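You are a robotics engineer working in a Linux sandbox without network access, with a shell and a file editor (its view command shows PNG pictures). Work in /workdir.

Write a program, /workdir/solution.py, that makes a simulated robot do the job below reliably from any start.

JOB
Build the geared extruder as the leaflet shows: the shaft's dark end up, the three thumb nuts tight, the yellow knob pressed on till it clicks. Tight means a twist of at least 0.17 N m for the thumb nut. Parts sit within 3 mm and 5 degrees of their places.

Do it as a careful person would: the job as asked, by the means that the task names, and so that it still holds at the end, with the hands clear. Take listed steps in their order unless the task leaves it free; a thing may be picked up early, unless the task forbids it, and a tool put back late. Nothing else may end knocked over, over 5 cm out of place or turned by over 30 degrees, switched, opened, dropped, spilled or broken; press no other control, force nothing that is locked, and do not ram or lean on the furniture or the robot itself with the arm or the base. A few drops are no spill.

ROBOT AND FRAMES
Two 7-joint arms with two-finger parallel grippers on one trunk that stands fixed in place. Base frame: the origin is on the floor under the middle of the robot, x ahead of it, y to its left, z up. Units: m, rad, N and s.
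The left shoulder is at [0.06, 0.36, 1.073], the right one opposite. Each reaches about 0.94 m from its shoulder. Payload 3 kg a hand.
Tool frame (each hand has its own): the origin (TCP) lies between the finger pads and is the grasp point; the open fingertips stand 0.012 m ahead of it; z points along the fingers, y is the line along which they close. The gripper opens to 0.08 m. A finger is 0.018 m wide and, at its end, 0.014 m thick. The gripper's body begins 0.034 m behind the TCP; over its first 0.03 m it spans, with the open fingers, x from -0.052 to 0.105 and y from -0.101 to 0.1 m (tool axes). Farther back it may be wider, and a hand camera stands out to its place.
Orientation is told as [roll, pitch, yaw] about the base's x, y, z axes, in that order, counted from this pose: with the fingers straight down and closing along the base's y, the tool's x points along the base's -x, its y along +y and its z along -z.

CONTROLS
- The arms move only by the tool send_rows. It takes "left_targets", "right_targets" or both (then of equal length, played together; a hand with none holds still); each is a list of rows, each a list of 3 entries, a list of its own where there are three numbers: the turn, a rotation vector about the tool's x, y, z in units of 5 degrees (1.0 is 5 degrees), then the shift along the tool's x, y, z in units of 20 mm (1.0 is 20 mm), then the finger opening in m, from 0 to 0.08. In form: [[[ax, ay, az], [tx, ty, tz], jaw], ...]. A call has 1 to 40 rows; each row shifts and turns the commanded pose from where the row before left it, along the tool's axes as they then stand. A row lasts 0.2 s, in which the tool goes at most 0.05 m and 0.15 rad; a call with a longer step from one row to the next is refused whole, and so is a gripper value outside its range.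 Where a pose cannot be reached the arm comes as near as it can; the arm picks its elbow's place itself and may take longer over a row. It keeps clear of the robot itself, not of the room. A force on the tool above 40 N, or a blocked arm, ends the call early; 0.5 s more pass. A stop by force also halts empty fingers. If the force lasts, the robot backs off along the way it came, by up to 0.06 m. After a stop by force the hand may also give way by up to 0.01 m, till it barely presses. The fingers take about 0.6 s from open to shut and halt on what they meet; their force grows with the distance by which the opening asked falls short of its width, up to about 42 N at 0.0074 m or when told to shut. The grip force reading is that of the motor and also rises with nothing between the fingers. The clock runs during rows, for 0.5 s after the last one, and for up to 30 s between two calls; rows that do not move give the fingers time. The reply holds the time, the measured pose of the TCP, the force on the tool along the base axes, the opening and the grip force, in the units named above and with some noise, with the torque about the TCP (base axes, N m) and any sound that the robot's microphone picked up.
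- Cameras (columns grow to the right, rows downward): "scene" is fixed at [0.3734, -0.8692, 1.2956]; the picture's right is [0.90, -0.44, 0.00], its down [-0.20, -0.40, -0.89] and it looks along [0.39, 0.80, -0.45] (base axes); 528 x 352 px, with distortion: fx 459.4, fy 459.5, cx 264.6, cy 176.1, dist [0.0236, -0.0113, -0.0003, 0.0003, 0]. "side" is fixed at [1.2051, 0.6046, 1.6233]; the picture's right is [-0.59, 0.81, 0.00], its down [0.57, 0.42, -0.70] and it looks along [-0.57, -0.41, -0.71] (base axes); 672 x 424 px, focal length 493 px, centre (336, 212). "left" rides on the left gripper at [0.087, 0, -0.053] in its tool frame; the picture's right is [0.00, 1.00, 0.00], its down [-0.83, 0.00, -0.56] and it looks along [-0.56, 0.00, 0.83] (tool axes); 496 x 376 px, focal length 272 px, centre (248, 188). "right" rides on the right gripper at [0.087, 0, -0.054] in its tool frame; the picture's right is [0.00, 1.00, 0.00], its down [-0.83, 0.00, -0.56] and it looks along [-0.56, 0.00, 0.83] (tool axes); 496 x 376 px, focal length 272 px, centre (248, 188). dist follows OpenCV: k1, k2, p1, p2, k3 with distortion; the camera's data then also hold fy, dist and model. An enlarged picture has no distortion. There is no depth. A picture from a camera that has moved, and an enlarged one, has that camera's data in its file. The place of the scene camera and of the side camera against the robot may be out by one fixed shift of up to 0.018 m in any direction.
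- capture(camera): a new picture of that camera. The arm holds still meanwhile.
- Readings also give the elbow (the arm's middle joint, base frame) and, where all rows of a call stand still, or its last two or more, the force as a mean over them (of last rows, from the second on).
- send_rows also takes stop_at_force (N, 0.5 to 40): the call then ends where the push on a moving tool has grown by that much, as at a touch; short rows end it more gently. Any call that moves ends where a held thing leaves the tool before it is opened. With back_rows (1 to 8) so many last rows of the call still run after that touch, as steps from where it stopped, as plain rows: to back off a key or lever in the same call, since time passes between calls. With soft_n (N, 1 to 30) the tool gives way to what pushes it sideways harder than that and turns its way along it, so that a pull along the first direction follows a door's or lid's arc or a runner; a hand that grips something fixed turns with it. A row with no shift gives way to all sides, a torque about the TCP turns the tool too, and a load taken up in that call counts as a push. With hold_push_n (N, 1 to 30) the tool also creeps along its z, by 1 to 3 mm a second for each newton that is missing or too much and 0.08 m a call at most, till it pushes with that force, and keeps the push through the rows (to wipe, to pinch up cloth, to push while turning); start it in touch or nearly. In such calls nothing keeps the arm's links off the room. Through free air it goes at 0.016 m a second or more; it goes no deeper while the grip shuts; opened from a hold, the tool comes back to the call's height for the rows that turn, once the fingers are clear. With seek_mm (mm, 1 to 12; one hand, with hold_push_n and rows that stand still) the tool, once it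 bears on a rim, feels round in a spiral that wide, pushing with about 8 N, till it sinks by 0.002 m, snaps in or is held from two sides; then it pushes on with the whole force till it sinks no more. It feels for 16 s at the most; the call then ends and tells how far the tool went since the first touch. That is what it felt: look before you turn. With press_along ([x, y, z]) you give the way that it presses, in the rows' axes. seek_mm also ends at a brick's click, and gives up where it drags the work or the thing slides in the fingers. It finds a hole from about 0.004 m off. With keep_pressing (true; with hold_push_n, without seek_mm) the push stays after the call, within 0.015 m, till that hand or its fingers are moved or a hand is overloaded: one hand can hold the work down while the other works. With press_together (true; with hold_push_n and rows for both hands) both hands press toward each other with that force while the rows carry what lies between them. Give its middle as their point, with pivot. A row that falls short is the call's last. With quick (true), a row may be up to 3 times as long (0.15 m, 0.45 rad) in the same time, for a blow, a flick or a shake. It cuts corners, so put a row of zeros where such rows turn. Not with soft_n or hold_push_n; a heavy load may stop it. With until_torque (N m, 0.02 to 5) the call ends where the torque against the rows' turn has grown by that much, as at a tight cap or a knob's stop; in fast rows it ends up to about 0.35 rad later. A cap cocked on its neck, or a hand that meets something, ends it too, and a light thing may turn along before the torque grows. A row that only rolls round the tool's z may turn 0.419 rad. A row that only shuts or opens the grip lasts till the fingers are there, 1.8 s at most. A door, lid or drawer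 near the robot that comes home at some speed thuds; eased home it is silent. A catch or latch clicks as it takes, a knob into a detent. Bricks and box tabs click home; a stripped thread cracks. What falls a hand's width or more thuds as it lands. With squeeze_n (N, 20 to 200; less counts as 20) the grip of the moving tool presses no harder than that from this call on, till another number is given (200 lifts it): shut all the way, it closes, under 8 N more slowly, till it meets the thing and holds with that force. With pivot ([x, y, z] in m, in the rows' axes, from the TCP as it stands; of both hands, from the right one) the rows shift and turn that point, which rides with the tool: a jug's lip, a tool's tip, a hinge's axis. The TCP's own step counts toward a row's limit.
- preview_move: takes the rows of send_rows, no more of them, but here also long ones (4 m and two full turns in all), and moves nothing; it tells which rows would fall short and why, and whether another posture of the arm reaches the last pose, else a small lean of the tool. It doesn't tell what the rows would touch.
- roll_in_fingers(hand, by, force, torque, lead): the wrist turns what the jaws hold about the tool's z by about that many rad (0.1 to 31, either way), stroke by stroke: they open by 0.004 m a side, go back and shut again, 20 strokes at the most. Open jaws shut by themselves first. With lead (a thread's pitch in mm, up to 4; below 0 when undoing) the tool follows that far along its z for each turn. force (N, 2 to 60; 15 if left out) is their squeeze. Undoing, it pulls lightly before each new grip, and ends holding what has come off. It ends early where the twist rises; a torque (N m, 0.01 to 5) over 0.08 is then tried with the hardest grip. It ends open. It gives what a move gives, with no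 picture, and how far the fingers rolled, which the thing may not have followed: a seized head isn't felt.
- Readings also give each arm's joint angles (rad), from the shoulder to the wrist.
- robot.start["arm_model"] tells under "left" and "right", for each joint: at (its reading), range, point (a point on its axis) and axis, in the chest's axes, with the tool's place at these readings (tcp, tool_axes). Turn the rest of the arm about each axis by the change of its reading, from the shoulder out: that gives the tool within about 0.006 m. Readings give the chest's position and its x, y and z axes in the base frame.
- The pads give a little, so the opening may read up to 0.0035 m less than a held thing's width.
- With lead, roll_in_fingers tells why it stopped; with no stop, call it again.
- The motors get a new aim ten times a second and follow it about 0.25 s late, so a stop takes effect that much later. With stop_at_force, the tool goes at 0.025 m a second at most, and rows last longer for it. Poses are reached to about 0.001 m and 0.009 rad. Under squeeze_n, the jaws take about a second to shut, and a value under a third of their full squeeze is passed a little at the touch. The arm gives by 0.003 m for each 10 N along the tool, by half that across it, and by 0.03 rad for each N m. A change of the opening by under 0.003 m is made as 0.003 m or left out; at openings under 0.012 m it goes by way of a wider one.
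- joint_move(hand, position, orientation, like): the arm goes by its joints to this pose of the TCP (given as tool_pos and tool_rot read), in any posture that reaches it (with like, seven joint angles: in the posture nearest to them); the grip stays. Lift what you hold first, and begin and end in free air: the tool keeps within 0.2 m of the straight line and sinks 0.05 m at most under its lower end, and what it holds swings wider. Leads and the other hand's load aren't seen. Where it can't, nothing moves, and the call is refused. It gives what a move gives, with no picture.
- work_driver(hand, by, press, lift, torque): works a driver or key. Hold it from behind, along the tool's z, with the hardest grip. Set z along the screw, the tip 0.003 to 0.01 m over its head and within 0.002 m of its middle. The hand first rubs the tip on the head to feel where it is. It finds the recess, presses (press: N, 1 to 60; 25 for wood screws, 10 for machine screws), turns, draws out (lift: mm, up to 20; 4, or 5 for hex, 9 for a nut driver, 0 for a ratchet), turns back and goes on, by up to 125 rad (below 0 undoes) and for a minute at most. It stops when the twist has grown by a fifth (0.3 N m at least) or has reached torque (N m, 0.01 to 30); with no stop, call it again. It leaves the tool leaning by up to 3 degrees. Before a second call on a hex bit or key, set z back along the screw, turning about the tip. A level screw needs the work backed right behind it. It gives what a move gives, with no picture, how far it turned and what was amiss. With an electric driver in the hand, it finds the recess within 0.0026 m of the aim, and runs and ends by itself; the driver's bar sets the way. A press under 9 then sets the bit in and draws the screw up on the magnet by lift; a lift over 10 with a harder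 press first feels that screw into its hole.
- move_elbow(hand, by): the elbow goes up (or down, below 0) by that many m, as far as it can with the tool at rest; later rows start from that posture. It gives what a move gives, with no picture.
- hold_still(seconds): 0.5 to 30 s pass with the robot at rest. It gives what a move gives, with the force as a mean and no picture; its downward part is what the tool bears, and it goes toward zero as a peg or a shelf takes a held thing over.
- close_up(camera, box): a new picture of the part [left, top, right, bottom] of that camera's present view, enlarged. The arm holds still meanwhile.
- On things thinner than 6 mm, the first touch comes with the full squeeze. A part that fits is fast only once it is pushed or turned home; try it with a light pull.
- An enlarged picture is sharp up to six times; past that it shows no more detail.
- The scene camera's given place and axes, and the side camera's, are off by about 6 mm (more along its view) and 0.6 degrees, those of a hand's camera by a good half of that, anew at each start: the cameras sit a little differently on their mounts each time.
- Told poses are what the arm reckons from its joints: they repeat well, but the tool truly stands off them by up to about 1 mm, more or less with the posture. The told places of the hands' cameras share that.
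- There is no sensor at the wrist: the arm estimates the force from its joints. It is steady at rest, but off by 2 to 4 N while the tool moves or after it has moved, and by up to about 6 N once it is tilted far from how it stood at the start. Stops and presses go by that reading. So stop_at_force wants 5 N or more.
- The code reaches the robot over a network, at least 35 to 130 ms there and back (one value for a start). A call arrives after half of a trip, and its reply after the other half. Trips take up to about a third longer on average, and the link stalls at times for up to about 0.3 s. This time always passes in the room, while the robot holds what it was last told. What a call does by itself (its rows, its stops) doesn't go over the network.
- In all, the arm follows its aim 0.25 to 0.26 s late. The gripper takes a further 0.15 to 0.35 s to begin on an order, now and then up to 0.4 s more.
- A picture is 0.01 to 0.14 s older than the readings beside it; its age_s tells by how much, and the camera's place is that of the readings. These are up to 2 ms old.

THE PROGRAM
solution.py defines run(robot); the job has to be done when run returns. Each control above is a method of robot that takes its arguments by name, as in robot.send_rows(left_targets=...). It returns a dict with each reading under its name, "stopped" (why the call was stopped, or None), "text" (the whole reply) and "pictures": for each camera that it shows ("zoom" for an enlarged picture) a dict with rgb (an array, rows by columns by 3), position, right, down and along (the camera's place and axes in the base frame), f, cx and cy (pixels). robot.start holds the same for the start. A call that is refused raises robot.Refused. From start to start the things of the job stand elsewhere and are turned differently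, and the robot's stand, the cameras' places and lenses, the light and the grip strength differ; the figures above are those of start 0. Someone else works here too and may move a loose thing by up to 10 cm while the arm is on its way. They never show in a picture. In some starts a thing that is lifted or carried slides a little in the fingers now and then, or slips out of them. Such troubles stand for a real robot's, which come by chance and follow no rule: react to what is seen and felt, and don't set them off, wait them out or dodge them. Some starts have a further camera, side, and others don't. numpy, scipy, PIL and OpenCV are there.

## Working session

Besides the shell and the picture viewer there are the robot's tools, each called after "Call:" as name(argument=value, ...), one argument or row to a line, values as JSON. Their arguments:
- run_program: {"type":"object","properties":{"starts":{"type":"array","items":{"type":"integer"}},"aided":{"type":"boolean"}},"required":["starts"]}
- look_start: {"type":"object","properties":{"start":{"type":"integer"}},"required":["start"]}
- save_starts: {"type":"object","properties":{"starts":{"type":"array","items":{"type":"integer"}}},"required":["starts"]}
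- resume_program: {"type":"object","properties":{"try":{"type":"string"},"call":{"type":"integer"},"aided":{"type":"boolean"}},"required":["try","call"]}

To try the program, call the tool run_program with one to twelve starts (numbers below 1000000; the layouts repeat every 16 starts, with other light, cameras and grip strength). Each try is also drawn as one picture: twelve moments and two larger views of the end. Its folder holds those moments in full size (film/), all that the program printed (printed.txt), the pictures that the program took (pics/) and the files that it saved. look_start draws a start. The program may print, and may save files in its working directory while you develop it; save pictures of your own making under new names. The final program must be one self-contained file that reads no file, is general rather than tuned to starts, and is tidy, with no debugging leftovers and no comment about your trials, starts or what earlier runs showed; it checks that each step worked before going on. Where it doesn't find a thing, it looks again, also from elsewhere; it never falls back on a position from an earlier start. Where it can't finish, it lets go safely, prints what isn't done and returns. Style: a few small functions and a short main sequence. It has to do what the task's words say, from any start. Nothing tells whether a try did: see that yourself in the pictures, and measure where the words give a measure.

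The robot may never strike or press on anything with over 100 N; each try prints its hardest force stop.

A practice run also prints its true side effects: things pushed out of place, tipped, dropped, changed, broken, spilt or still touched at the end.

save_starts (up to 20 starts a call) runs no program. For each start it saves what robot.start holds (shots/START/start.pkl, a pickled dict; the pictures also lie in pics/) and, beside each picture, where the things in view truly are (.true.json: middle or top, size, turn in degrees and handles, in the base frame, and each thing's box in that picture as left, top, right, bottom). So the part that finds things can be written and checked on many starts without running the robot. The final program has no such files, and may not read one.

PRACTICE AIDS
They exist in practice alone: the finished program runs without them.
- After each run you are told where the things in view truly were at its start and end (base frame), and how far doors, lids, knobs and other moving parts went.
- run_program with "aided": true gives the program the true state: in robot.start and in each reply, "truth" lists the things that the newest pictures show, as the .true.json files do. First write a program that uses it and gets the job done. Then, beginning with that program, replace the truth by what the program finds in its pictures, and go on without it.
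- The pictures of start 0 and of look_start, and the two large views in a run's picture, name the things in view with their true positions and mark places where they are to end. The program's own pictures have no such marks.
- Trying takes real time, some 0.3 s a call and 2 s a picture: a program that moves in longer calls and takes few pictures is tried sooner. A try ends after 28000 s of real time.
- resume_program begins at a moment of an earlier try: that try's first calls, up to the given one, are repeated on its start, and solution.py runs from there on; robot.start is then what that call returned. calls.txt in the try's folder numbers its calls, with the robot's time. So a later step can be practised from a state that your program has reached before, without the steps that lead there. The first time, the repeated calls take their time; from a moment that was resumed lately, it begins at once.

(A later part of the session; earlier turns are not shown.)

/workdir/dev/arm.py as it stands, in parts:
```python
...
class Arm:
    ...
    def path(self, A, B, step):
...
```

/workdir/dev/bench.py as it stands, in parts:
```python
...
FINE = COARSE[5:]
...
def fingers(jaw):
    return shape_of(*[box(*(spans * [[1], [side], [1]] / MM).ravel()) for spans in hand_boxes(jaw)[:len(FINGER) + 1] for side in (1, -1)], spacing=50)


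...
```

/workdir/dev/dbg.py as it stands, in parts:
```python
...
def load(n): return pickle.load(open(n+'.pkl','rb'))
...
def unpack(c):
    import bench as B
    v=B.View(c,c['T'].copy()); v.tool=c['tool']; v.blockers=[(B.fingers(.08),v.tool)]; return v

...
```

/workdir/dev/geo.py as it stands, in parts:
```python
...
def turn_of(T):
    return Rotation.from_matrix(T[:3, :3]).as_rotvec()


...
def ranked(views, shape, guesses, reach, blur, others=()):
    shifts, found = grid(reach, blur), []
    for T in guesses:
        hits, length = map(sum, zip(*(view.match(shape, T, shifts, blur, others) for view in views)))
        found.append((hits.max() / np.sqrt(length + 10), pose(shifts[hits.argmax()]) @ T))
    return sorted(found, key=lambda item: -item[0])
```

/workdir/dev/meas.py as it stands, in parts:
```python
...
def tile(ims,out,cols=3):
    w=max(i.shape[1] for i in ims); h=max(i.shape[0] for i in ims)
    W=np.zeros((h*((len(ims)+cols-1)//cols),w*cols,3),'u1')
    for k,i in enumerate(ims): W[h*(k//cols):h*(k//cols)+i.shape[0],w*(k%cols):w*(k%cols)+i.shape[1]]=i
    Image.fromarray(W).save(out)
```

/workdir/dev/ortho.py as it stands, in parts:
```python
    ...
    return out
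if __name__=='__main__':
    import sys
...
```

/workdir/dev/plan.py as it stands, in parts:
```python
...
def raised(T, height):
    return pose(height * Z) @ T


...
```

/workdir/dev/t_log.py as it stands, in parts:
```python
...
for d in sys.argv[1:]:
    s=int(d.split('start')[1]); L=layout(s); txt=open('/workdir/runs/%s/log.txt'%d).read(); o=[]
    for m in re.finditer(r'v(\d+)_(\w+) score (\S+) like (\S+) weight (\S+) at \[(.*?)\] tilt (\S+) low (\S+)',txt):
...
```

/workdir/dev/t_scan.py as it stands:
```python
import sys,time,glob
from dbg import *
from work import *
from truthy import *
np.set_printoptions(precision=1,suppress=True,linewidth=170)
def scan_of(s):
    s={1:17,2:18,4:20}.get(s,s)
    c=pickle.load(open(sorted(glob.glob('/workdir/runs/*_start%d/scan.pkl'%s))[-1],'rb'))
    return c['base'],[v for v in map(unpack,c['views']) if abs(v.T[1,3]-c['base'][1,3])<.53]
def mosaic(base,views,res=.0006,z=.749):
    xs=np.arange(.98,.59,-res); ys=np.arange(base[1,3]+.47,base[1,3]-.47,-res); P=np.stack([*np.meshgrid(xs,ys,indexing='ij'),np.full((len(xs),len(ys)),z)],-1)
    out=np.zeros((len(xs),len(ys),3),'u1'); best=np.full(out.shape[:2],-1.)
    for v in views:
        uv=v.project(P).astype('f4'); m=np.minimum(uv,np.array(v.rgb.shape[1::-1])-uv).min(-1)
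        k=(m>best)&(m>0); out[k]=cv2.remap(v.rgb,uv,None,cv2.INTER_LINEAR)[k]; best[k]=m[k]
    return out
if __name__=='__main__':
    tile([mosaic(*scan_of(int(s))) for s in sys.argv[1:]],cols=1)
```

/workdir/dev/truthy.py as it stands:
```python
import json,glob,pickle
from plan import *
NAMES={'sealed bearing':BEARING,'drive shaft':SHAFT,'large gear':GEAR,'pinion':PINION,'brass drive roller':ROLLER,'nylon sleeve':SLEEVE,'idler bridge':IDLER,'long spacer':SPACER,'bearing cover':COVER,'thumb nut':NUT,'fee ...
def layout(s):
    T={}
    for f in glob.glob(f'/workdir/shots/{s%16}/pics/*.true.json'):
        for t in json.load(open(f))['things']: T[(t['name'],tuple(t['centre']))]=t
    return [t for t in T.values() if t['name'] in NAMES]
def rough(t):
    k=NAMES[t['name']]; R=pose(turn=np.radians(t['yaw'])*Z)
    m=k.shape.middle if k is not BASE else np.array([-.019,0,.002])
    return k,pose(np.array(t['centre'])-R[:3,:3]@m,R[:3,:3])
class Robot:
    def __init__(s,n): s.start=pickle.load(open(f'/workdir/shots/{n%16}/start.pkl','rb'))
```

```bash
cd /workdir; grep -h -B1 "^   twist" runs/037*/log.txt | grep -v "^--\|nut left" | sed 's/  */ /g; s/F \[[^]]*\]//; s/ c[0-9]* t[0-9]*//; s/\[call [0-9]* stopped: stopped //; s/hand.*//; s/twist \[[^]]*, \([^ ]*\)\] >/\1 >/' | awk '/in row/{p=$0; next}{print $0 p; p=""}' | cut -c1-130
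```

```text
 0.15 > [-0.08, -0.07, -0.06] [-2.1 -0.2 3.8] [ 0.1 -0.1 2.7]  w 0.0219 g36  in row 2 (right 
 -0.02 > [-0.02, 0.01, -0.02] [-0.5 0.5 0.6] [ 0.2 0.1 -7.4]  w 0.0222 g36  in row 6 (right 
 0.02 > [-0.11, -0.23, 0.22] [-0.7 0.9 1.6] [ 0.2 -0.3 -29.7]  w 0.0223 g36 
 0.15 > [0.3, 0.15, 0.11] [-0.1 -0.5 -0.1] [-0.1 -0.3 -0.5]  w 0.0224 g32  in row 3 (right 
 0.02 > [0.45, -0.14, -0.09] [ 0.3 -0.8 -0.2] [ 0.3 0.1 -2.8]  w 0.0224 g32  in row 4 (right 
 0.15 > [0.32, 0.17, 0.03] [-1.3 -0.6 0.5] [ -0.2 0. -14.3]  w 0.0224 g29  in row 10 (right 
 0.07 > [-0.17, -0.09, -0.11] [-0.1 0.6 2.1] [ 0.1 -0. -17.7]  w 0.0222 g29  in row 12 (left 
 0.14 > [0.02, 0.12, 0.01] [-0.2 0.4 -0.3] [ 0. 0.2 -0.3]  w 0.0222 g34  in row 3 (left 
 0.04 > [-0.14, 0.01, 0.01] [-0.5 0.5 -0.4] [-0. 0.1 -0.8]  w 0.0229 g32  in row 4 (left 
 0.04 > [0.1, -0.17, 0.28] [-0.9 0.4 0.8] [ 0.1 -0.3 -29.7]  w 0.0224 g37 
 0.16 > [0.03, -0.11, 0.28] [-0.7 0.5 0.5] [ 0.1 0.1 -30. ]  w 0.0224 g36 
 0.18 > [0.04, -0.23, 0.14] [-0.2 0.6 2.3] [ 0.3 -0. -1.2]  w 0.0229 g36  in row 4 (right 
 -0.16 > [-0.12, -0.03, -0.09] [-1. 0.7 1.8] [ 0.2 -0.5 -23.7]  w 0.023 g34  in row 14 (right 
 -0.13 > [-0.28, 0.22, -0.22] [-0.4 -0.9 0.2] [-0. -0.1 -0.8]  w 0.023 g34  in row 3 (right 
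 0.13 > [-0.25, 0.18, 0.14] [0.2 2.4 5.9] [ -0.2 -0.3 -29.4]  w 0.0225 g37 
 -0.05 > [0.05, 0.04, 0.0] [-0.6 0.4 0. ] [-0.1 0.1 -0.6]  w 0.0222 g37  in row 3 (right 
 0.04 > [0.15, -0.04, -0.03] [-0.8 -0. 1. ] [-0.2 -0. -7.6]  w 0.0222 g37  in row 7 (left 
 0.12 > [0.09, -0.41, -0.1] [-0.2 0.6 2.2] [ 0.1 -0. -0.4]  w 0.0223 g37  in row 3 (right 
 0.22 > [-0.18, -0.16, 0.12] [ 0.8 -0.8 -0.3] [ 0.2 -0.1 -1.2]  w 0.0229 g37  in row 3 (right 
 0.09 > [0.14, -0.18, 0.2] [0.3 1.4 1.2] [-0. -0.3 -0.2]  w 0.0223 g37  in row 3 (right 
```

```bash
cd /workdir; cat > dev/st.py <<'EOF'
import sys,re,glob,collections,numpy as np
run=sys.argv[1]; what=sys.argv[2:]
def vec(s): return [np.array(x.split(),float) for x in re.findall(r'\[([-0-9. e]+)\]',s)]
H=collections.defaultdict(list); S=collections.defaultdict(list); P=collections.defaultdict(list)
for f in sorted(glob.glob('/workdir/runs/%s_*/log.txt'%run)):
    st=f.split('start')[-1].split('/')[0]; step=1; L=open(f).read().splitlines()
    for i,l in enumerate(L):
        if l.startswith('== checkpoint'): step=int(l.split()[2])+1
        if l.startswith('   in hand'):
            m=[re.search(r'f\d+_(\w+) score ([\d.]+)',x) for x in L[i-2:i]]; m=[x for x in m if x][-1]; d,r=vec(l)[:2]
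            H[m[1]].append((st,float(m[2]),np.linalg.norm(d),np.linalg.norm(r[:2])))
        if l.startswith('   slid'):
            n=0
            while i+1+n<len(L) and L[i+1+n].startswith('   feel'): n+=1
            S[step].append('%s:%.1f%s'%(st,vec(l)[0][2],'f%d'%n if n else ''))
        if l.startswith('   seated at') and step in (1,9,11,15):
            if not P[step] or P[step][-1][0]!=st: P[step].append([st])
            P[step][-1].append('%.1f'%vec(l)[0][2])
if 'hand' in what:
    for k,v in H.items(): print(k,'n',len(v),'score min %.2f med %.2f'%(min(x[1] for x in v),np.median([x[1] for x in v])),'|',' '.join('%s:%.2f/%.1fmm/%.0fd'%x for x in v if x[2]>1.2 or x[3]>2.2))
if 'slid' in what:
    for k,v in sorted(S.items()): print(k,' '.join(v))
if 'push' in what:
    for k,v in sorted(P.items()): print(k,' | '.join(x[0]+': '+' '.join(x[1:]) for x in v))
EOF
python3 dev/st.py 037 hand slid push
```

```text
bearing n 26 score min 0.63 med 0.74 | 
shaft n 11 score min 0.62 med 0.73 | 
gear n 11 score min 0.34 med 0.48 | 81:0.62/0.5mm/5d 91:0.44/0.7mm/5d 94:0.39/0.3mm/2d 95:0.40/4.0mm/0d
pinion n 10 score min 0.53 med 0.58 | 95:0.53/0.9mm/3d
roller n 9 score min 0.36 med 0.50 | 80:0.43/0.5mm/4d
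sleeve n 11 score min 0.36 med 0.43 | 80:0.36/0.5mm/6d 84:0.49/6.5mm/6d 84:0.44/7.0mm/1d 86:0.36/2.5mm/21d 86:0.43/2.2mm/20d 93:0.38/0.7mm/5d
spacer n 12 score min 0.37 med 0.61 | 86:0.37/9.2mm/4d 86:0.45/0.5mm/8d 86:0.48/0.3mm/5d 93:0.59/0.5mm/8d 95:0.73/1.8mm/0d
bridge n 7 score min 0.48 med 0.65 | 
cover n 7 score min 0.60 med 0.78 | 
nut n 30 score min 0.29 med 0.41 | 80:0.48/0.5mm/7d 80:0.36/0.7mm/7d 81:0.34/0.1mm/3d 84:0.46/3.4mm/1d 90:0.29/1.3mm/1d
knob n 6 score min 0.54 med 0.71 | 
1 80:1.3f3 81:1.4f7 83:0.6f1 84:0.4 85:0.9f2 86:0.8f3 90:0.7f1 91:2.1f7 93:1.1f1 94:1.1f3 95:1.2f3
2 80:-0.1 81:0.2 83:-0.3 84:0.8 85:0.4 86:0.3 90:0.0 91:-0.0 93:0.5 94:0.2 95:0.3
3 80:0.6 81:0.6 83:-0.6 84:-0.4 85:0.9 86:0.7 90:-0.8 91:0.2 93:-1.8 94:0.6 95:-0.2
4 80:-0.5 81:0.5 83:0.4 84:0.1 86:-0.0 90:-0.0 91:20.4f2 91:1.7f3 93:11.2f3 94:-0.0 95:19.6f1 95:10.3f2 95:1.7f3
5 80:-0.7 81:0.1 83:0.6 84:-0.4 86:0.6 90:0.2 93:0.3 94:0.4 95:-1.3
6 80:16.4f1 80:0.4 81:-1.3 83:-1.2 84:24.0f1 84:3.8f7 84:-0.2 86:22.4f7 86:-0.0 90:-0.1 93:0.8 94:-0.7 95:0.7
7 80:1.1 81:0.1 83:0.5 84:0.3 86:42.5f5 86:36.8f4 86:15.8f1 86:8.8 86:45.9f7 86:45.9f7 90:0.6 93:41.9f7 94:0.5 95:0.5
8 80:1.0 81:0.6 83:-0.1 84:0.3 90:0.0 94:0.3 95:0.7
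9 80:0.5 81:1.1f3 83:1.3f4 84:0.9f1 90:1.0f3 94:1.1f1 95:1.5f4
10 80:1.7f3 81:0.4 83:-0.0 84:0.2 90:0.5 94:0.4 95:0.4
11 80:0.8f2 81:0.6f1 83:0.8f2 84:0.2 90:0.8f1 94:0.7f1 95:0.7f1
12 80:1.6f7 80:0.8f3 81:0.5 83:0.3 84:-0.2 90:0.1 94:0.2 95:0.9f2
13 80:0.0 81:-0.5 83:0.3 84:0.2 90:1.0f7 94:-0.2 95:1.0f3
14 80:0.8f3 81:1.4f7 81:1.9f7 81:2.0f7 81:1.1f3 83:0.5 84:0.6f3 90:1.3f7 90:1.0f7 94:0.2 95:0.9f7 95:1.1f6
15 80:2.6f2 81:-0.4 83:-0.6 84:-0.8 94:-0.1 95:3.3f2
1 80: 4.7 0.3 | 81: 5.0 0.5 | 83: 4.6 -0.0 | 84: 5.3 0.4 | 85: 4.8 0.4 | 86: 4.8 3.7 0.4 | 90: 5.3 0.4 | 91: 4.3 0.2 | 93: 4.7 0.3 | 94: 4.4 0.3 | 95: 4.9 0.3
9 80: 8.3 0.6 | 81: 8.1 0.7 | 83: 7.8 4.9 0.5 | 84: 8.2 0.6 | 90: 8.0 1.4 1.0 | 94: 7.8 0.2 | 95: 8.2 1.1 1.0 1.1 0.9
11 80: 2.3 0.5 | 81: 2.8 0.5 | 83: 3.1 2.0 0.7 | 84: 3.1 0.2 | 90: 2.6 0.1 | 94: 2.2 0.5 | 95: 5.5 4.9 4.3 3.8 3.1 3.2 2.5 2.0 1.2 0.0
15 80: -0.4 | 81: -0.3 | 83: -0.2 | 84: -0.2 | 94: -0.4 | 95: -0.2
```

```bash
cd /workdir; cat > dev/inh.py <<'EOF'
import re,glob,numpy as np,sys
def vec(s): return [np.array(x.split(),float) for x in re.findall(r'\[([-0-9. e]+)\]',s)]
def cases(pat):
    for f in sorted(glob.glob('/workdir/runs/%s/log.txt'%pat)):
        L=open(f).read().splitlines()
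        for i,l in enumerate(L):
            if l.startswith('   in hand'):
                m=[x for x in (re.search(r'(f\d+_\w+) score ([\d.]+)',x) for x in L[i-2:i]) if x][-1]; d,r=vec(l)[:2]
                yield f.replace('log.txt',m[1]),float(m[2]),d,r
if __name__=='__main__':
    from dbg import *
    ims=[]
    for p,s,d,r in cases(sys.argv[1]):
        if np.linalg.norm(d)>2 or np.linalg.norm(r[:2])>4.5:
            im=cv2.resize(np.array(Image.open(p+'.jpg')),(372,282),interpolation=cv2.INTER_AREA); cv2.putText(im,p.split('start')[1][:3]+' %.1fmm %.0fd'%(np.linalg.norm(d),r[1]),(4,40),0,.6,(0,255,255),2); ims.append(im)
    tile(ims,cols=4)
EOF
cd dev; python3 inh.py "037*"
```

```text
(no output)
```

View /workdir/pics/a.png

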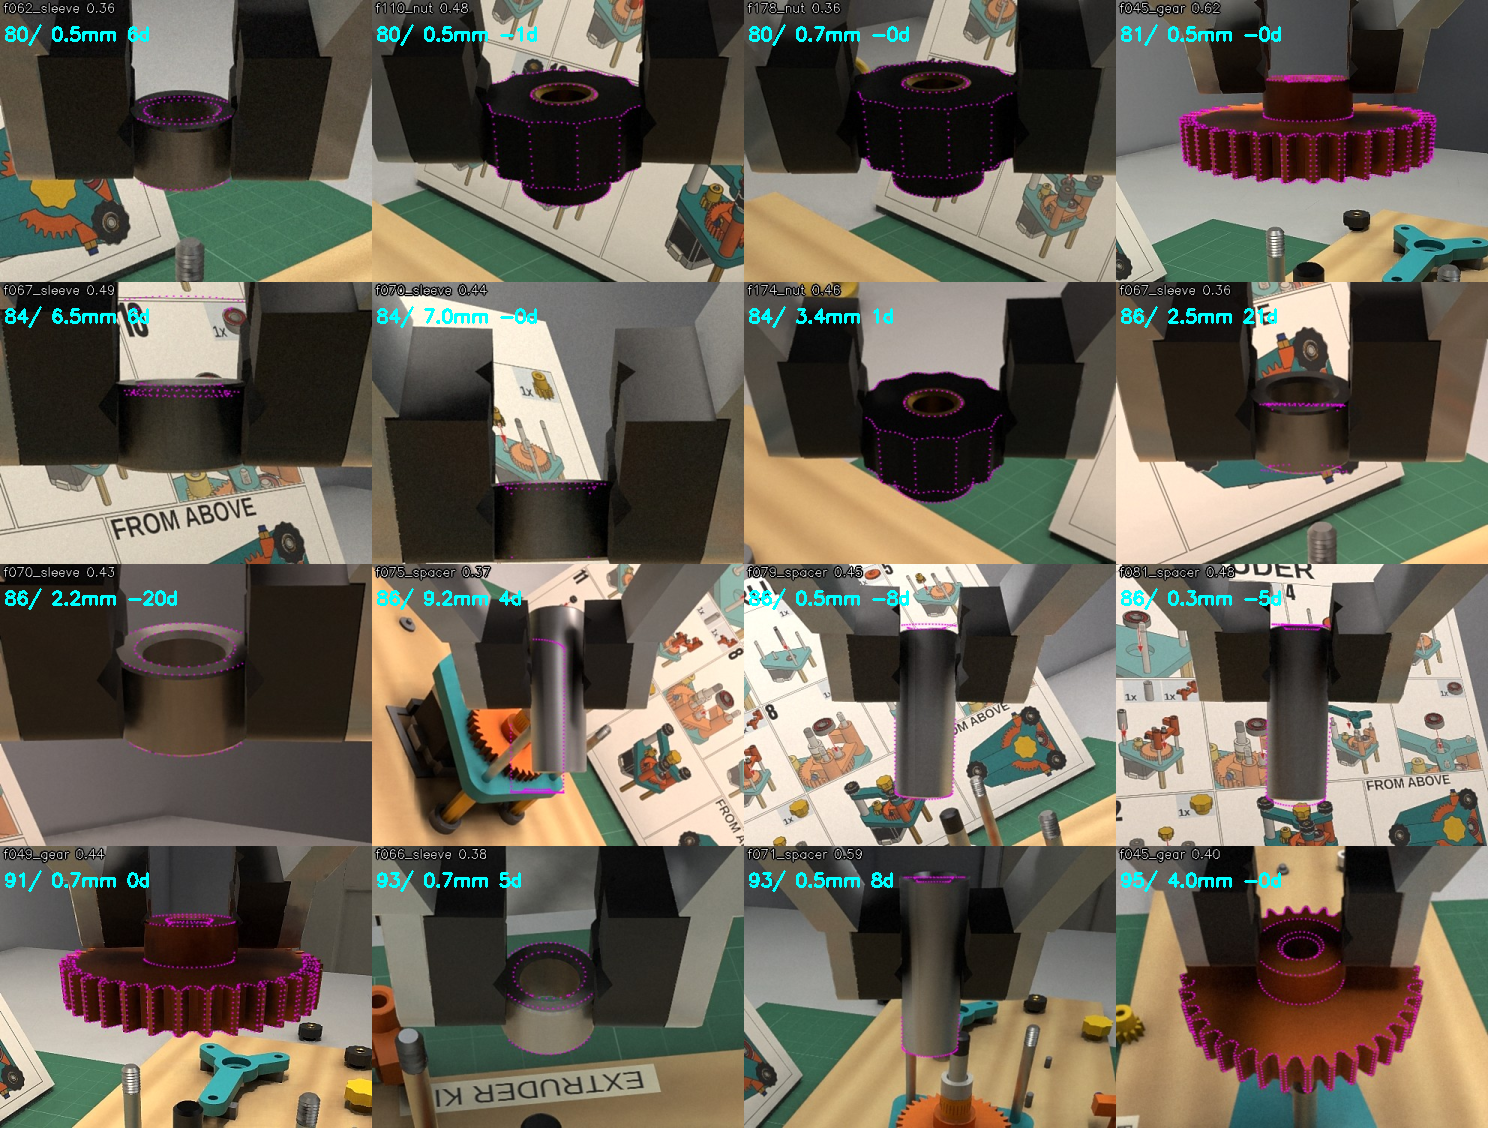

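```bash
cd /workdir/dev; cat > t_inh.py <<'EOF'
from dbg import *
import bench as B_
B_.trace=lambda *a:None
from work import *
from inh import cases
np.set_printoptions(precision=1,suppress=True,linewidth=190)
K={k.name:k for k in KINDS}; W={'bearing':20.5,'shaft':6.3,'large gear':18,'pinion':12.4,'brass roller':12.3,'nylon sleeve':12.3,'long spacer':12.5,'thumb nut':22.8,'knob':24.5,'cover':16.8,'idler bridge':12.5}
n=0
for p,s,d,r in cases(sys.argv[1]):
    if not os.path.exists(p+'.pkl'): continue
    n+=1
    c=load(p); kind=K[c['kind']]
    if kind in (BEARING,SHAFT,COVER,KNOB,IDLER): continue
    v=unpack(c['views'][0]); v.blockers=[(fingers(W[kind.name]*MM),v.tool)]
    T0=c['T0']; out=[]
    for guesses,reach in (([T0],.0007),([raised(T0,h*MM) for h in (-7,-4,-1)],.0015)):
        st=[T for _,T in ranked([v],kind.shape,[T@ph for T in guesses for ph in kind.phases],(reach,)*3,.6*MM)[:3]]
        T,sc=max((fit([v],kind.shape,T,(.0004,.0004,.0004,.003,.003,.1),FINE,(),T0[:3,3]) for T in st),key=lambda f:f[1])
        out.append('%.2f %s %.1fd'%(sc,(T-T0)[:3,3]/MM,np.degrees(norm(turn_of(T@inv(T0))[:2]))))
    if norm(d)>1.2 or norm(r[:2])>2.2 or norm((T-T0)[:3,3])>1.2*MM: print(p.split('start')[1],s,(c['T']-T0)[:3,3]/MM,d,'|',' | '.join(out))
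print(n)
EOF
python3 t_inh.py "037*"
```

```text
80/f056_roller 0.43 [0.2 0.1 0.5] [-0.3  0.1 -0.5] | 0.37 [ 0.   0.  -0.1] 0.0d | 0.36 [ 0.   0.  -0.1] 0.0d
80/f062_sleeve 0.36 [-0.1  0.2 -0.5] [0.3 0.1 0.5] | 0.27 [ 0.1  0.1 -0.1] 0.0d | 0.30 [ 0.1  0.1 -0.1] 0.0d
80/f110_nut 0.48 [-0.  -0.1 -0.4] [ 0.2 -0.1  0.4] | 0.45 [-0.  -0.2 -0.5] 0.0d | 0.44 [-0.1 -0.2 -0.5] 0.1d
80/f178_nut 0.36 [0.1 0.2 0.7] [-0.4  0.1 -0.6] | 0.37 [ 0.4 -0.1  0.7] 0.0d | 0.39 [ 0.4 -0.   0.7] 0.1d
81/f045_gear 0.62 [-0.1 -0.2  0.4] [-0.3 -0.2 -0.3] | 0.61 [-0.1 -0.2  0.4] 0.1d | 0.61 [-0.1 -0.2  0.4] 0.1d
81/f156_nut 0.34 [-0. -0. -0.] [ 0. -0.  0.] | 0.28 [-0.2 -0.2 -0.4] 0.1d | 0.28 [-0.2 -0.2 -0.4] 0.1d
84/f067_sleeve 0.49 [0.  0.  6.5] [-3.1  0.  -5.7] | 0.39 [-0.  -0.  -0.4] 0.0d | 0.39 [-0.  -0.  -0.4] 0.0d
84/f070_sleeve 0.44 [-0. -0. -7.] [4.  0.  5.8] | 0.29 [-0.1 -0.1  0.9] 0.0d | 0.37 [-0.   0.  -6.6] 0.0d
84/f174_nut 0.46 [-0.1  0.1 -3.4] [0.5 0.2 3.4] | 0.21 [-0.1  0.  -3.4] 0.1d | 0.43 [-0.1  0.1 -3.4] 0.1d
86/f067_sleeve 0.36 [-0.1  0.1 -2.5] [ 0.6 -0.   2.4] | 0.22 [ 0.   0.1 -0.1] 0.0d | 0.22 [ 0.   0.1 -0.1] 0.0d
86/f070_sleeve 0.43 [0.1 0.  2.2] [-1.2  0.1 -1.9] | 0.32 [-0.1 -0.  -0. ] 0.0d | 0.32 [-0. -0. -0.] 0.0d
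86/f075_spacer 0.37 [-0.  -0.1 -9.2] [0.4 6.  6.9] | 0.66 [0.  0.1 0. ] 0.0d | 0.66 [0.  0.1 0. ] 0.0d
86/f079_spacer 0.45 [0.2 0.2 0.4] [-0.2  0.3 -0.2] | 0.62 [ 0.2  0.5 -0.3] 0.0d | 0.62 [ 0.2  0.5 -0.3] 0.0d
86/f081_spacer 0.48 [ 0.  -0.2 -0.2] [ 0.1 -0.2  0.2] | 0.33 [-0.  -0.3  0.1] 0.0d | 0.33 [-0.  -0.3  0.2] 0.0d
90/f177_nut 0.29 [0.2 0.3 1.2] [-0.6  0.1 -1.2] | 0.29 [0.2 0.2 1.3] 0.1d | 0.29 [0.2 0.2 1.3] 0.1d
91/f049_gear 0.44 [0.6 0.2 0.4] [-0.2  0.6 -0.3] | 0.35 [0.3 0.1 0.4] 0.1d | 0.35 [0.2 0.1 0.4] 0.1d
93/f066_sleeve 0.38 [ 0.5 -0.  -0.5] [ 0.4 -0.   0.6] | 0.29 [ 0.3  0.1 -0.3] 0.0d | 0.28 [ 0.3  0.1 -0.3] 0.0d
93/f071_spacer 0.59 [-0.2  0.  -0.5] [ 0.2 -0.2  0.5] | 0.54 [-0.1 -0.2  0.3] 0.0d | 0.54 [-0.1 -0.2  0.3] 0.0d
94/f045_gear 0.39 [-0.1 -0.2  0.2] [ 0.1 -0.2 -0.2] | 0.39 [-0.1 -0.2  0.2] 0.1d | 0.39 [-0.1 -0.2  0.2] 0.1d
95/f045_gear 0.4 [ 0.1 -0.6 -3.9] [ 0.6 -0.1  3.9] | 0.19 [ 0.2 -0.5 -0.4] 0.1d | 0.38 [ 0.1 -0.6 -3.9] 0.0d
95/f050_pinion 0.53 [-0.4  0.2 -0.8] [ 0.5 -0.2  0.8] | 0.52 [-0.3  0.  -1.6] 0.0d | 0.53 [-0.3  0.  -1.7] 0.0d
95/f067_spacer 0.73 [ 0.   0.  -1.8] [1.3 0.  1.3] | 0.79 [ 0.   0.  -1.8] 0.0d | 0.80 [ 0.   0.  -1.8] 0.0d
140
```

```bash
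cd /workdir; for s in 80 94 83 95; do grep -B7 "not in the fingers" runs/037_start$s/log.txt | grep -v "wall\|checkpoint\|costs" | sed 's/ turned \[[^]]*\]//; s/  */ /g' | cut -c1-150 | tail -6; echo; done; dev/lg 037_start95 "checkpoint 10 " | sed -n '8,52p' | grep -v "^ f[0-9]\|lined"
```

```text
 set down [0.1 0.2 0.2] [ 0. -0. 0.1] F [0.0, -0.4, 4.0] w 0.0693 g36 c359 t687 
idler bridge direct right cost 1.8 g 1.0 tilt 0>0 lean 12>12 w70 tcp [ 0.1 -0. 37.6] z 0.0 closing -90 call 361 cpu 196
 f071_bridge score 0.42 moved [ 0.53 0.8 -0.15] at [639.2 92.9 740.2] tilt 0.3
 at grasp [-0.2 -0.4 -0.2] [0.1 0.1 0.1] F [2.1, 0.5, -0.8] w 0.08 g0 c368 t705 
 lifted [-0. -0. 20.1] [0.1 0.1 0.1] F [1.1, 0.1, -1.4] w 0.0 g28 c370 t708 
The idler bridge: it is not in the fingers.

idler bridge direct right cost 1.7 g 0.9 tilt 0>0 lean 16>16 w70 tcp [ 0.9 -0. 36. ] z -0.0 closing -90 call 343 cpu 214
 f070_bridge score 0.75 moved [ 0.63 0.22 -0.64] at [ 785.3 -127.1 748.2] tilt 0.2
 at grasp [0.2 0. 0.2] [ 0.1 -0.2 0.1] F [-0.5, -1.0, 0.9] w 0.0801 g0 c349 t673 
 [call 351 stopped: stopped in row 6 (right hand): the held thing left the tool]
 lifted [-0.1 -0.4 20. ] [ 0.1 -0.2 0.1] F [-1.0, -0.3, -0.1] w 0.0555 g0 c351 t676 
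The idler bridge: it is not in the fingers.

 v148_nut score 0.79 like 0.00 weight 21 at [658.8 -63.9 746.6] tilt 0.0 low 1.2
thumb nut direct left cost 1.1 g 0.8 tilt 0>0 lean 0>0 w23 tcp [ 0. 0. 16.8] z 51.6 closing 75 call 697 cpu 194
 f149_nut score 0.46 moved [0.1 1.57 0.78] at [658.9 -62.3 740.4] tilt 0.0
 at grasp [0.3 0.2 0.7] [-0.1 -0. -0. ] F [-0.1, 1.2, 1.0] w 0.0333 g0 c704 t1174 
 lifted [-0.3 -0. 20.1] [-0.1 -0. -0. ] F [0.9, 0.3, -3.0] w 0.0 g27 c706 t1177 
The thumb nut: it is not in the fingers.

 f102_bearing score 0.63 moved [ 1.1 0.5 -0.55] at [746.2 145.3 754.6] tilt 0.3
 at grasp [ 0. -0.2 0.1] [ 0.1 -0.2 0.2] F [0.5, 0.4, -0.5] w 0.0314 g0 c506 t919 
 lifted [ 0.1 -0.3 19.6] [ 0.1 -0.2 0.2] F [0.1, -1.1, -1.7] w 0.0205 g37 c508 t922 
 [call 510 stopped: stopped in row 8 (left hand): the held thing left the tool]
 set down [-0.6 -0.3 4.3] [-0.2 0.1 -0.3] F [1.2, -0.2, -1.4] w 0.0 g26 c510 t929 
The bearing: it is not in the fingers.

 [call 539 says: right (row 4: the arm is stretched; short by 0.022 m and 0.0 rad)]
 v105_bearing score 0.85 weight 158 at [645.8 84.5 743.5] tilt 0.0 low 0.2
bearing direct right cost 4.8 g 2.6 tilt 0>0 lean 0>0 w22 tcp [0. 0. 16.] z 43.6 closing 165 call 548
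 in hand [-0.08 -0.13 -0.07] [0.28 -0.21 -0.02]
 lean [0.05 0.3 0. ] drop 4.0
 slid [0.1 -0.1 0.7] [-0.1 -0.1 0.1] F [-3.2, -3.6, 5.5] w 0.0203 g37 c570
 feel [0.5 0.2 0.5] [-0.1 -0.1 0. ] F [-3.2, -3.5, 7.9] w 0.0203 g37 c571
 shoved [0.1 -0.3 3.2] [-0. 0. -0.] F [-2.9, -4.3, 6.4] w 0.0203 g37 c573
 seated at [0.79 -0.08 5.55]
 push right cost 2.3 pitch -1 roll 0.3 stretch 0.688
 landed [-0.4 -0.3 5.6] [-0.1 0.3 0.1] F [-1.0, -3.5, 4.5] w 0.0103 g0 c586
 rubbed [0.9 0.7 5.1] [0.2 -0.4 0. ] F [-3.9, -2.9, 12.0] w 0.0104 g0 c587
 [call 588 stopped: stopped in row 11 (right hand): the force on the tool passed its limit at 42 N]
 pushed [2.3 0.5 4.9] [0.3 -1.5 -0.1] F [-0.7, -2.3, 4.3] w 0.0103 g1 c588
 seated at [0.06 0.45 4.93]
 push right cost 2.3 pitch -2 roll 0.4 stretch 0.688
 landed [0.2 -0.1 5.2] [-0. 0. -0.] F [-2.7, -0.8, 2.4] w 0.0103 g0 c605
 rubbed [0.7 0.2 4.7] [0. -0.1 -0.1] F [-2.6, -2.5, 11.7] w 0.0104 g0 c606
 [call 607 stopped: stopped in row 11 (right hand): the force on the tool passed its limit at 43 N]
 pushed [2.2 0.4 4.3] [0.1 -1.2 -0.2] F [-1.7, -0.6, 5.3] w 0.0103 g0 c607
 seated at [-0.03 0.23 4.33]
 push right cost 2.3 pitch -2 roll 0.3 stretch 0.687
 landed [-0. 0.2 4.7] [0.1 0.1 -0.3] F [-2.0, -1.8, 1.5] w 0.0106 g0 c619
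 rubbed [0.9 0.8 4. ] [-0.3 -0.2 0.1] F [-4.8, -2.3, 13.0] w 0.0108 g1 c620
 [call 621 stopped: stopped in row 11 (right hand): the force on the tool passed its limit at 42 N]
 pushed [2.2 0.7 3.7] [-0.2 -1.1 -0.1] F [-2.0, -3.5, 3.6] w 0.0107 g1 c621
 seated at [0.49 0.53 3.83]
 push right cost 2.2 pitch -1 roll 0.3 stretch 0.688
```

```bash
cd /workdir; cat > dev/t_push.py <<'EOF'
import sys,re,glob,numpy as np
np.set_printoptions(precision=1,suppress=True,linewidth=200)
def vec(s): return [np.array(x.replace(',',' ').split(),float) for x in re.findall(r'\[([-0-9., e]+)\]',s)]
R=[]
for f in sorted(glob.glob('/workdir/runs/%s_*/log.txt'%sys.argv[1])):
    st=f.split('start')[-1].split('/')[0]; step=1
    for l in open(f):
        if l.startswith('== checkpoint'): step=int(l.split()[2])+1
        if '_base score' in l and 'moved' in l: B=vec(l)[2]
        if l.startswith('   push '):
            side=1 if 'left' in l else -1; o=np.array([B[0]-60,B[1]-360*side,0]); o/=np.linalg.norm(o); t=np.cross([0,0,1],o); M=np.array([o,t,[0,0,1]]); d=' '.join(l.split()[5::2]); lim=''
        if 'passed its limit' in l: lim=re.search(r'at (\d+) N',l)[1]
        if l.startswith('   landed'): a=vec(l)
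        if l.startswith('   rubbed'): b=vec(l)
        if l.startswith('   pushed'):
            c=vec(l); R.append(np.r_[M@(b[0]-a[0]),M@(b[1]-a[1]),M@(c[0]-b[0]),M@(c[1]-b[1])])
            if len(sys.argv)>2: print(st,step,d,lim,'rub',M@b[0],(M@b[1])[:2],'push',M@c[0],(M@c[1])[:2])
print(np.mean(R,0).reshape(4,3),np.std(R,0).reshape(4,3))
EOF
python3 dev/t_push.py 037 v
```

```text
80 1 -7 -1.6 0.713 42 rub [ 0.9 -0.9  2.6] [-0.1 -0.2] push [ 2.2 -0.4  1.2] [-0.3 -0.3]
80 9 -4 0.1 0.714 40 rub [1.6 0.  5.7] [ 0.1 -0.3] push [ 3.  -0.5  1.8] [ 0.1 -1.5]
80 11 -7 -0.1 0.712 43 rub [ 0.5 -0.4  1.6] [-0.1 -0.3] push [ 2.  -0.6  1.1] [ 0.2 -0.8]
81 1 -0 -0.0 0.688 44 rub [ 0.4 -0.   4.4] [-0.  -0.7] push [ 1.8 -1.   0.1] [-0.1 -1. ]
81 9 -4 -0.0 0.676 44 rub [0.2 0.  6.2] [-0.  -0.1] push [ 1.2 -1.   1.2] [ 0.2 -0.7]
81 11 0 0.2 0.687 44 rub [ 1.1 -0.1  2.1] [-0.1 -0.4] push [ 2.4 -0.2  0.2] [-0.1 -1.5]
83 1 -0 -0.0 0.699 41 rub [ 1.3 -0.1  3.8] [-0.2 -0.5] push [2.6 0.5 0.1] [-0.  -0.8]
83 9 -7 -0.1 0.688 43 rub [ 1.1 -0.1  6.1] [ 0.1 -0.4] push [2.  1.  5.2] [ 0.2 -0.9]
83 9 -7 -0.3 0.689 46 rub [ 1.1 -0.2  5. ] [-0.  -0.2] push [1.  0.1 0.7] [ 0.3 -0.8]
83 11 -2 0.5 0.697 43 rub [ 0.9 -0.1  2.9] [-0.2 -0.3] push [2.  1.1 2.3] [-0.6 -1.2]
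83 11 -2 0.3 0.696 42 rub [1.6 0.2 1.8] [-0.2 -0.2] push [2.2 0.8 1.1] [-0.6 -1.3]
84 1 -0 -0.0 0.689 44 rub [ 1.  -0.3  4.5] [ 0.1 -0.1] push [ 2.1 -1.4  0.4] [ 0.  -0.5]
84 9 -2 -0.3 0.681 42 rub [ 1.  -0.1  4.8] [ 0.  -0.6] push [ 1.4 -1.1  0.9] [ 0.1 -0.9]
84 11 0 0.4 0.689 43 rub [ 0.8 -0.2  2.9] [-0.1 -0.3] push [ 1.1 -0.8  0.7] [ 0.1 -0.7]
85 1 -7 -1.6 0.714 41 rub [ 0.8 -0.7  2. ] [ 0.  -0.2] push [ 2.1 -1.1  0.8] [-0.2 -0.7]
86 1 -7 -1.3 0.712 43 rub [ 1.4 -0.5  4.3] [ 0.1 -0.3] push [ 2.4 -1.9  3.5] [ 0.1 -0.8]
86 1 -7 -1.5 0.713 41 rub [ 1.3 -0.5  3.1] [-0.2 -0.1] push [ 2.9 -0.8  0.6] [-0.2 -0.7]
90 1 -0 0.1 0.706 41 rub [ 1.7 -0.3  3.1] [-0.  -0.3] push [ 2.2 -0.9  0.1] [-0.1 -0.6]
90 9 4 -0.1 0.706 41 rub [ 1.8 -0.2  6.3] [ 0.2 -0.5] push [ 2.5 -0.2  1. ] [ 0.8 -1. ]
90 9 4 -0.2 0.709 42 rub [0.9 0.1 0.9] [ 0.1 -0.5] push [ 1.4 -0.5  0.3] [ 0.4 -1.2]
90 11 -2 -0.4 0.699  rub [ 1.  -0.4  1.8] [ 0.4 -0.1] push [ 2.6 -1.   1.1] [ 0.4 -0.8]
91 1 0 -0.0 0.704  rub [0.7 0.9 3.3] [-0.  -0.3] push [ 1.2 -0.6 -0.6] [ 0.  -0.8]
93 1 -4 -0.1 0.714 43 rub [1.8 0.5 1.5] [ 0.2 -0.5] push [3.1 0.5 0. ] [ 0.4 -1. ]
94 1 -7 -1.4 0.712 42 rub [ 1.7 -1.3  0.9] [-0.2 -0.1] push [ 3.1 -1.1  0.4] [-0.1 -0.4]
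94 9 -4 -0.1 0.713  rub [1.  0.3 6.6] [ 0.2 -0.5] push [ 1.3 -0.4  1.4] [ 0.2 -0.8]
94 11 -7 -1.0 0.711 42 rub [ 0.9 -0.3  1.5] [ 0.2 -0.1] push [2.1 0.1 0. ] [-0.2 -0.8]
95 1 -0 0.0 0.689 42 rub [ 1.6 -0.3  4.1] [-0.2 -0.5] push [ 2.8 -1.6 -0.1] [-0.1 -0.7]
95 9 7 0.2 0.699 41 rub [1.5 0.7 6.5] [-0.2 -0.3] push [ 1.8 -0.4  1.1] [-0.1 -1.2]
95 9 7 0.0 0.699 43 rub [1.3 0.3 1. ] [-0.1 -0.4] push [ 1.9 -0.4  0.8] [ 0.  -1.2]
95 9 7 0.0 0.701 44 rub [ 0.8 -0.1  0.6] [ 0.2 -0.1] push [ 2.1 -0.5  0.5] [ 0.3 -0.9]
95 9 7 -0.1 0.702 44 rub [ 1.3 -0.3  0.5] [ 0.1 -0.4] push [ 1.7 -0.7  0.2] [ 0.3 -1.3]
95 11 -1 0.3 0.688 42 rub [1.1 0.4 5.1] [ 0.1 -0.4] push [ 2.3 -0.3  4.9] [-0.2 -1.5]
95 11 -2 0.4 0.688 43 rub [ 0.7 -0.   4.7] [-0.  -0.1] push [ 2.2 -0.3  4.3] [-0.3 -1.2]
95 11 -2 0.3 0.687 42 rub [1.1 0.5 4. ] [-0.3 -0.1] push [ 2.3 -0.   3.7] [-0.5 -1. ]
95 11 -1 0.3 0.688 43 rub [0.5 0.3 3.6] [-0.3 -0.3] push [2.1 0.2 3.5] [-0.8 -1. ]
95 11 -1 0.3 0.689  rub [0.9 0.4 3.4] [-0.2  0.1] push [2.2 0.1 2.9] [-0.6 -1.1]
95 11 -1 0.2 0.688 44 rub [0.9 0.8 2.5] [-0.1 -0.5] push [2.5 0.  2. ] [-0.7 -1.5]
95 11 -1 0.1 0.688 44 rub [1.1 0.3 2. ] [-0.2 -0.3] push [2.5 0.  1.6] [-0.8 -1.1]
95 11 -1 -0.0 0.687 42 rub [ 1.  -0.   1.1] [-0.1 -0.2] push [ 1.4 -0.7  0.5] [-0.3 -0.8]
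[[ 0.9 -0.1 -1.3]
 [-0.  -0.3  0. ]
 [ 1.  -0.4 -2. ]
 [-0.  -0.6 -0. ]] [[0.5 0.5 1.1]
 [0.2 0.2 0.2]
 [0.5 0.6 1.8]
 [0.3 0.3 0.1]]
```

```bash
cd /workdir; python3 - <<'EOF'
import pickle
s=pickle.load(open('shots/0/start.pkl','rb'))
for h in ('left','right'): print(h,s['arm_model'][h]['range'])
EOF
cat dev/t_plan.py; ls runs | wc -l; du -sh runs/* | sort -h | tail -40 | awk '{printf "%s %s; ",$1,$2}'; cat dev/t_surv.py | head -8; ls runs/*/v*_scan.pkl | tr '\n' ' '
```

```text
left [[-2.86234, 2.86234], [-1.72788, 1.72788], [-2.86234, 2.86234], [0.10472, 3.03687], [-2.86234, 2.86234], [-0.57596, 3.12414], [-3.64774, 2.07694]]
right [[-2.86234, 2.86234], [-1.72788, 1.72788], [-2.86234, 2.86234], [0.10472, 3.03687], [-2.86234, 2.86234], [-0.57596, 3.12414], [-3.64774, 2.07694]]
import sys,time
from dbg import *
from work import *
from truthy import *
np.set_printoptions(precision=1,suppress=True,linewidth=170)
REST={NUT:90,PINION:106,KNOB:57,SPACER:90}
def world(s):
    b=Bench(Robot(s)); K={k.name:k for k in KINDS}; L=layout(s)
    cover=[t for t in L if t['name']=='bearing cover'][0]; b.base=Thing(BASE,pose([.795,cover['centre'][1]+.209,.798],-np.pi/2*Z))
    for n,T,_,_ in pickle.load(open('/tmp/ref%d.pkl'%s,'rb')):
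        k=K[n]; t=min((t for t in L if NAMES[t['name']] is k),key=lambda t:norm(t['centre']-T[:3,3])); tilt=t['tilt']
        if tilt==0 or (tilt==180 and k.reversible): T=pose(turn=heading_of(T)*Z)
        elif len(k.spins)>1:
            h=np.arctan2(T[1,2],T[0,2]); T=pose(turn=h*Z)@pose(turn=np.radians(tilt)*Y)@pose(turn=-np.radians(k.grips[0].heading)*Z)
        T=k.resting(T); T=pose(np.array(t['centre'])*(1,1,0)+max(.74,t['centre'][2]-apply(T,k.shape.middle)[2])*Z)@T; b.things.append(Thing(k,T))
    return b
if __name__=='__main__':
  only=sys.argv[1].split(',')
  for s in map(int,sys.argv[2:]):
    b=world(s); print('layout',s,b.base.T[:3,3]*1e3)
    for seat in STEPS:
        thing=min((t for t in b.things if t.kind is seat.kind and not t.seat), key=lambda t: norm(t.middle - b.base.middle))
        for _ in range(4 if 'all' in only or thing.kind.name.split()[-1] in only or ('odd' in only and tilt_of(thing.T)>.05) else 0):
            try: plan,direct=choose_plan(b,thing,seat)
            except Trouble as e: print(thing.kind.name,'NO PLAN',np.degrees(tilt_of(thing.T))); break
            tell('plan',plan,direct,b,thing); thing.T=plan.goal
            if direct: break
            k=thing.kind; h=np.arctan2(thing.T[1,2],thing.T[0,2]); spot=np.r_[thing.middle[:2],.74]
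            if tilt_of(thing.T)>.9 and k in REST: thing.T=pose(spot,h*Z)@k.resting(pose(turn=np.radians(REST[k])*Y)@pose(turn=-np.radians(k.grips[0].heading)*Z))
            elif tilt_of(thing.T)<.7: thing.T=pose(spot)@k.resting(pose(turn=heading_of(thing.T)*Z))
        thing.T=seat_pose(b,seat); thing.seat=seat
        if 'all' in only or 'push' in only:
            if seat.straddle is not None:
                try: plan_push(b,thing,seat)
                except Trouble as e: print(e)
            if seat.kind is NUT: arm,g,st,sp=widest_stroke(b,thing,seat); print('   strokes',arm.name,'span %.0f'%np.degrees(sp),'pitch %.0f'%np.degrees(np.pi-tilt_of(g.tool)),g.tool[:3,3]/MM,'g %.1f'%g.cost)
91
17M runs/014_start7; 17M runs/019_start10; 17M runs/019_start7; 19M runs/007_start8; 22M runs/037_start85; 25M runs/037_start91; 32M runs/037_start93; 36M runs/006_start8; 36M runs/037_start86; 37M runs/031_start55; 40M runs/030_start46; 40M runs/031_start58; 41M runs/030_start33; 41M runs/030_start47; 43M runs/030_start37; 43M runs/031_start61; 45M runs/036_start67; 53M runs/030_start35; 54M runs/030_start32; 58M runs/030_start38; 58M runs/031_start59; 59M runs/031_start53; 60M runs/031_start56; 61M runs/030_start45; 61M runs/031_start54; 66M runs/031_start48; 68M runs/031_start49; 68M runs/031_start50; 77M runs/031_start51; 77M runs/031_start63; 89M runs/037_start81; 92M runs/037_start84; 95M runs/037_start83; 97M runs/037_start94; 99M runs/037_start80; 99M runs/037_start90; 107M runs/033_start67; 114M runs/037_start95; 136M runs/033_start64; 161M runs/033_start74; from t_scan import *
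import sight
def scan_in(run):
    c=pickle.load(open(sorted(glob.glob('/workdir/runs/%s/v*scan.pkl'%run))[0],'rb')); return c['base'],[unpack(v) for v in c['views']]
if __name__=='__main__':
  only=sys.argv[1].split(',')
  for run in sys.argv[2:]:
    s=int(run.split('start')[1]); base,views=scan_in(run); t0=time.time(); b=Bench(Robot(s)); b.base=Thing(BASE,base); log=[]; L=layout(s)
runs/030_start32/v012_scan.pkl runs/030_start33/v012_scan.pkl runs/030_start35/v012_scan.pkl runs/030_start37/v012_scan.pkl runs/030_start38/v012_scan.pkl runs/030_start45/v012_scan.pkl runs/030_start46/v012_scan.pkl runs/030_start47/v012_scan.pkl runs/031_start48/v012_scan.pkl runs/031_start48/v071_scan.pkl runs/031_start49/v012_scan.pkl runs/031_start49/v047_scan.pkl runs/031_start49/v052_scan.pkl runs/031_start50/v012_scan.pkl runs/031_start50/v131_scan.pkl runs/031_start51/v012_scan.pkl runs/031_start51/v097_scan.pkl runs/031_start51/v100_scan.pkl runs/031_start53/v012_scan.pkl runs/031_start53/v040_scan.pkl runs/031_start53/v049_scan.pkl runs/031_start54/v012_scan.pkl runs/031_start54/v040_scan.pkl runs/031_start54/v059_scan.pkl runs/031_start55/v012_scan.pkl runs/031_start56/v012_scan.pkl runs/031_start56/v041_scan.pkl runs/031_start56/v043_scan.pkl runs/031_start58/v012_scan.pkl runs/031_start59/v012_scan.pkl runs/031_start59/v043_scan.pkl runs/031_start59/v044_scan.pkl runs/031_start61/v012_scan.pkl runs/031_start63/v012_scan.pkl runs/031_start63/v073_scan.pkl runs/031_start63/v079_scan.pkl runs/033_start64/v012_scan.pkl runs/033_start64/v069_scan.pkl runs/033_start64/v077_scan.pkl runs/033_start67/v012_scan.pkl runs/033_start74/v012_scan.pkl runs/033_start74/v071_scan.pkl runs/033_start74/v081_scan.pkl runs/033_start74/v090_scan.pkl runs/033_start74/v099_scan.pkl 
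```

```bash
cd /workdir; ls /tmp/ref* 2>&1 | head -3; grep -l "tmp/ref" dev/*.py; rm -f runs/03[01]_*/f*.pkl runs/03[01]_*/f*.jpg; for f in runs/031*/v*_scan.pkl runs/033_start74/v09*_scan.pkl; do case $f in *v012*) ;; *) rm $f;; esac; done; du -sh runs shots; cat dev/truthy.py dev/t_scan.py; ls runs/*/ck_0.pkl | tr '\n' ' '
```

```text
/tmp/ref0.pkl
/tmp/ref1.pkl
/tmp/ref10.pkl
dev/t_dbg.py
dev/t_loc.py
dev/t_plan.py
dev/t_pose.py
dev/t_spots.py
2.6G	runs
58M	shots
import json,glob,pickle
from plan import *
NAMES={'sealed bearing':BEARING,'drive shaft':SHAFT,'large gear':GEAR,'pinion':PINION,'brass drive roller':ROLLER,'nylon sleeve':SLEEVE,'idler bridge':IDLER,'long spacer':SPACER,'bearing cover':COVER,'thumb nut':NUT,'feed knob':KNOB,'extruder base':BASE}
def layout(s):
    T={}
    for f in glob.glob(f'/workdir/shots/{s%16}/pics/*.true.json'):
        for t in json.load(open(f))['things']: T[(t['name'],tuple(t['centre']))]=t
    return [t for t in T.values() if t['name'] in NAMES]
def rough(t):
    k=NAMES[t['name']]; R=pose(turn=np.radians(t['yaw'])*Z)
    m=k.shape.middle if k is not BASE else np.array([-.019,0,.002])
    return k,pose(np.array(t['centre'])-R[:3,:3]@m,R[:3,:3])
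class Robot:
    def __init__(s,n): s.start=pickle.load(open(f'/workdir/shots/{n%16}/start.pkl','rb'))
import sys,time,glob
from dbg import *
from work import *
from truthy import *
np.set_printoptions(precision=1,suppress=True,linewidth=170)
def scan_of(s):
    s={1:17,2:18,4:20}.get(s,s)
    c=pickle.load(open(sorted(glob.glob('/workdir/runs/*_start%d/scan.pkl'%s))[-1],'rb'))
    return c['base'],[v for v in map(unpack,c['views']) if abs(v.T[1,3]-c['base'][1,3])<.53]
def mosaic(base,views,res=.0006,z=.749):
    xs=np.arange(.98,.59,-res); ys=np.arange(base[1,3]+.47,base[1,3]-.47,-res); P=np.stack([*np.meshgrid(xs,ys,indexing='ij'),np.full((len(xs),len(ys)),z)],-1)
    out=np.zeros((len(xs),len(ys),3),'u1'); best=np.full(out.shape[:2],-1.)
    for v in views:
        uv=v.project(P).astype('f4'); m=np.minimum(uv,np.array(v.rgb.shape[1::-1])-uv).min(-1)
        k=(m>best)&(m>0); out[k]=cv2.remap(v.rgb,uv,None,cv2.INTER_LINEAR)[k]; best[k]=m[k]
    return out
if __name__=='__main__':
    tile([mosaic(*scan_of(int(s))) for s in sys.argv[1:]],cols=1)
runs/010_start7/ck_0.pkl runs/014_start7/ck_0.pkl runs/014_start8/ck_0.pkl runs/016_start10/ck_0.pkl runs/016_start8/ck_0.pkl runs/019_start10/ck_0.pkl runs/019_start7/ck_0.pkl runs/019_start8/ck_0.pkl runs/028_start0/ck_0.pkl runs/028_start1/ck_0.pkl runs/028_start11/ck_0.pkl runs/028_start12/ck_0.pkl runs/028_start13/ck_0.pkl runs/028_start2/ck_0.pkl runs/028_start3/ck_0.pkl runs/028_start4/ck_0.pkl runs/028_start5/ck_0.pkl runs/028_start6/ck_0.pkl runs/028_start7/ck_0.pkl runs/028_start9/ck_0.pkl runs/029_start10/ck_0.pkl runs/029_start14/ck_0.pkl runs/029_start15/ck_0.pkl runs/029_start17/ck_0.pkl runs/029_start18/ck_0.pkl runs/029_start20/ck_0.pkl runs/029_start8/ck_0.pkl runs/030_start32/ck_0.pkl runs/030_start33/ck_0.pkl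 runs/030_start35/ck_0.pkl runs/030_start37/ck_0.pkl runs/030_start38/ck_0.pkl runs/030_start45/ck_0.pkl runs/030_start46/ck_0.pkl runs/030_start47/ck_0.pkl runs/031_start48/ck_0.pkl runs/031_start49/ck_0.pkl runs/031_start50/ck_0.pkl runs/031_start51/ck_0.pkl runs/031_start53/ck_0.pkl runs/031_start54/ck_0.pkl runs/031_start55/ck_0.pkl runs/031_start56/ck_0.pkl runs/031_start58/ck_0.pkl runs/031_start59/ck_0.pkl runs/031_start61/ck_0.pkl runs/031_start63/ck_0.pkl runs/033_start64/ck_0.pkl runs/033_start67/ck_0.pkl runs/033_start74/ck_0.pkl 
```

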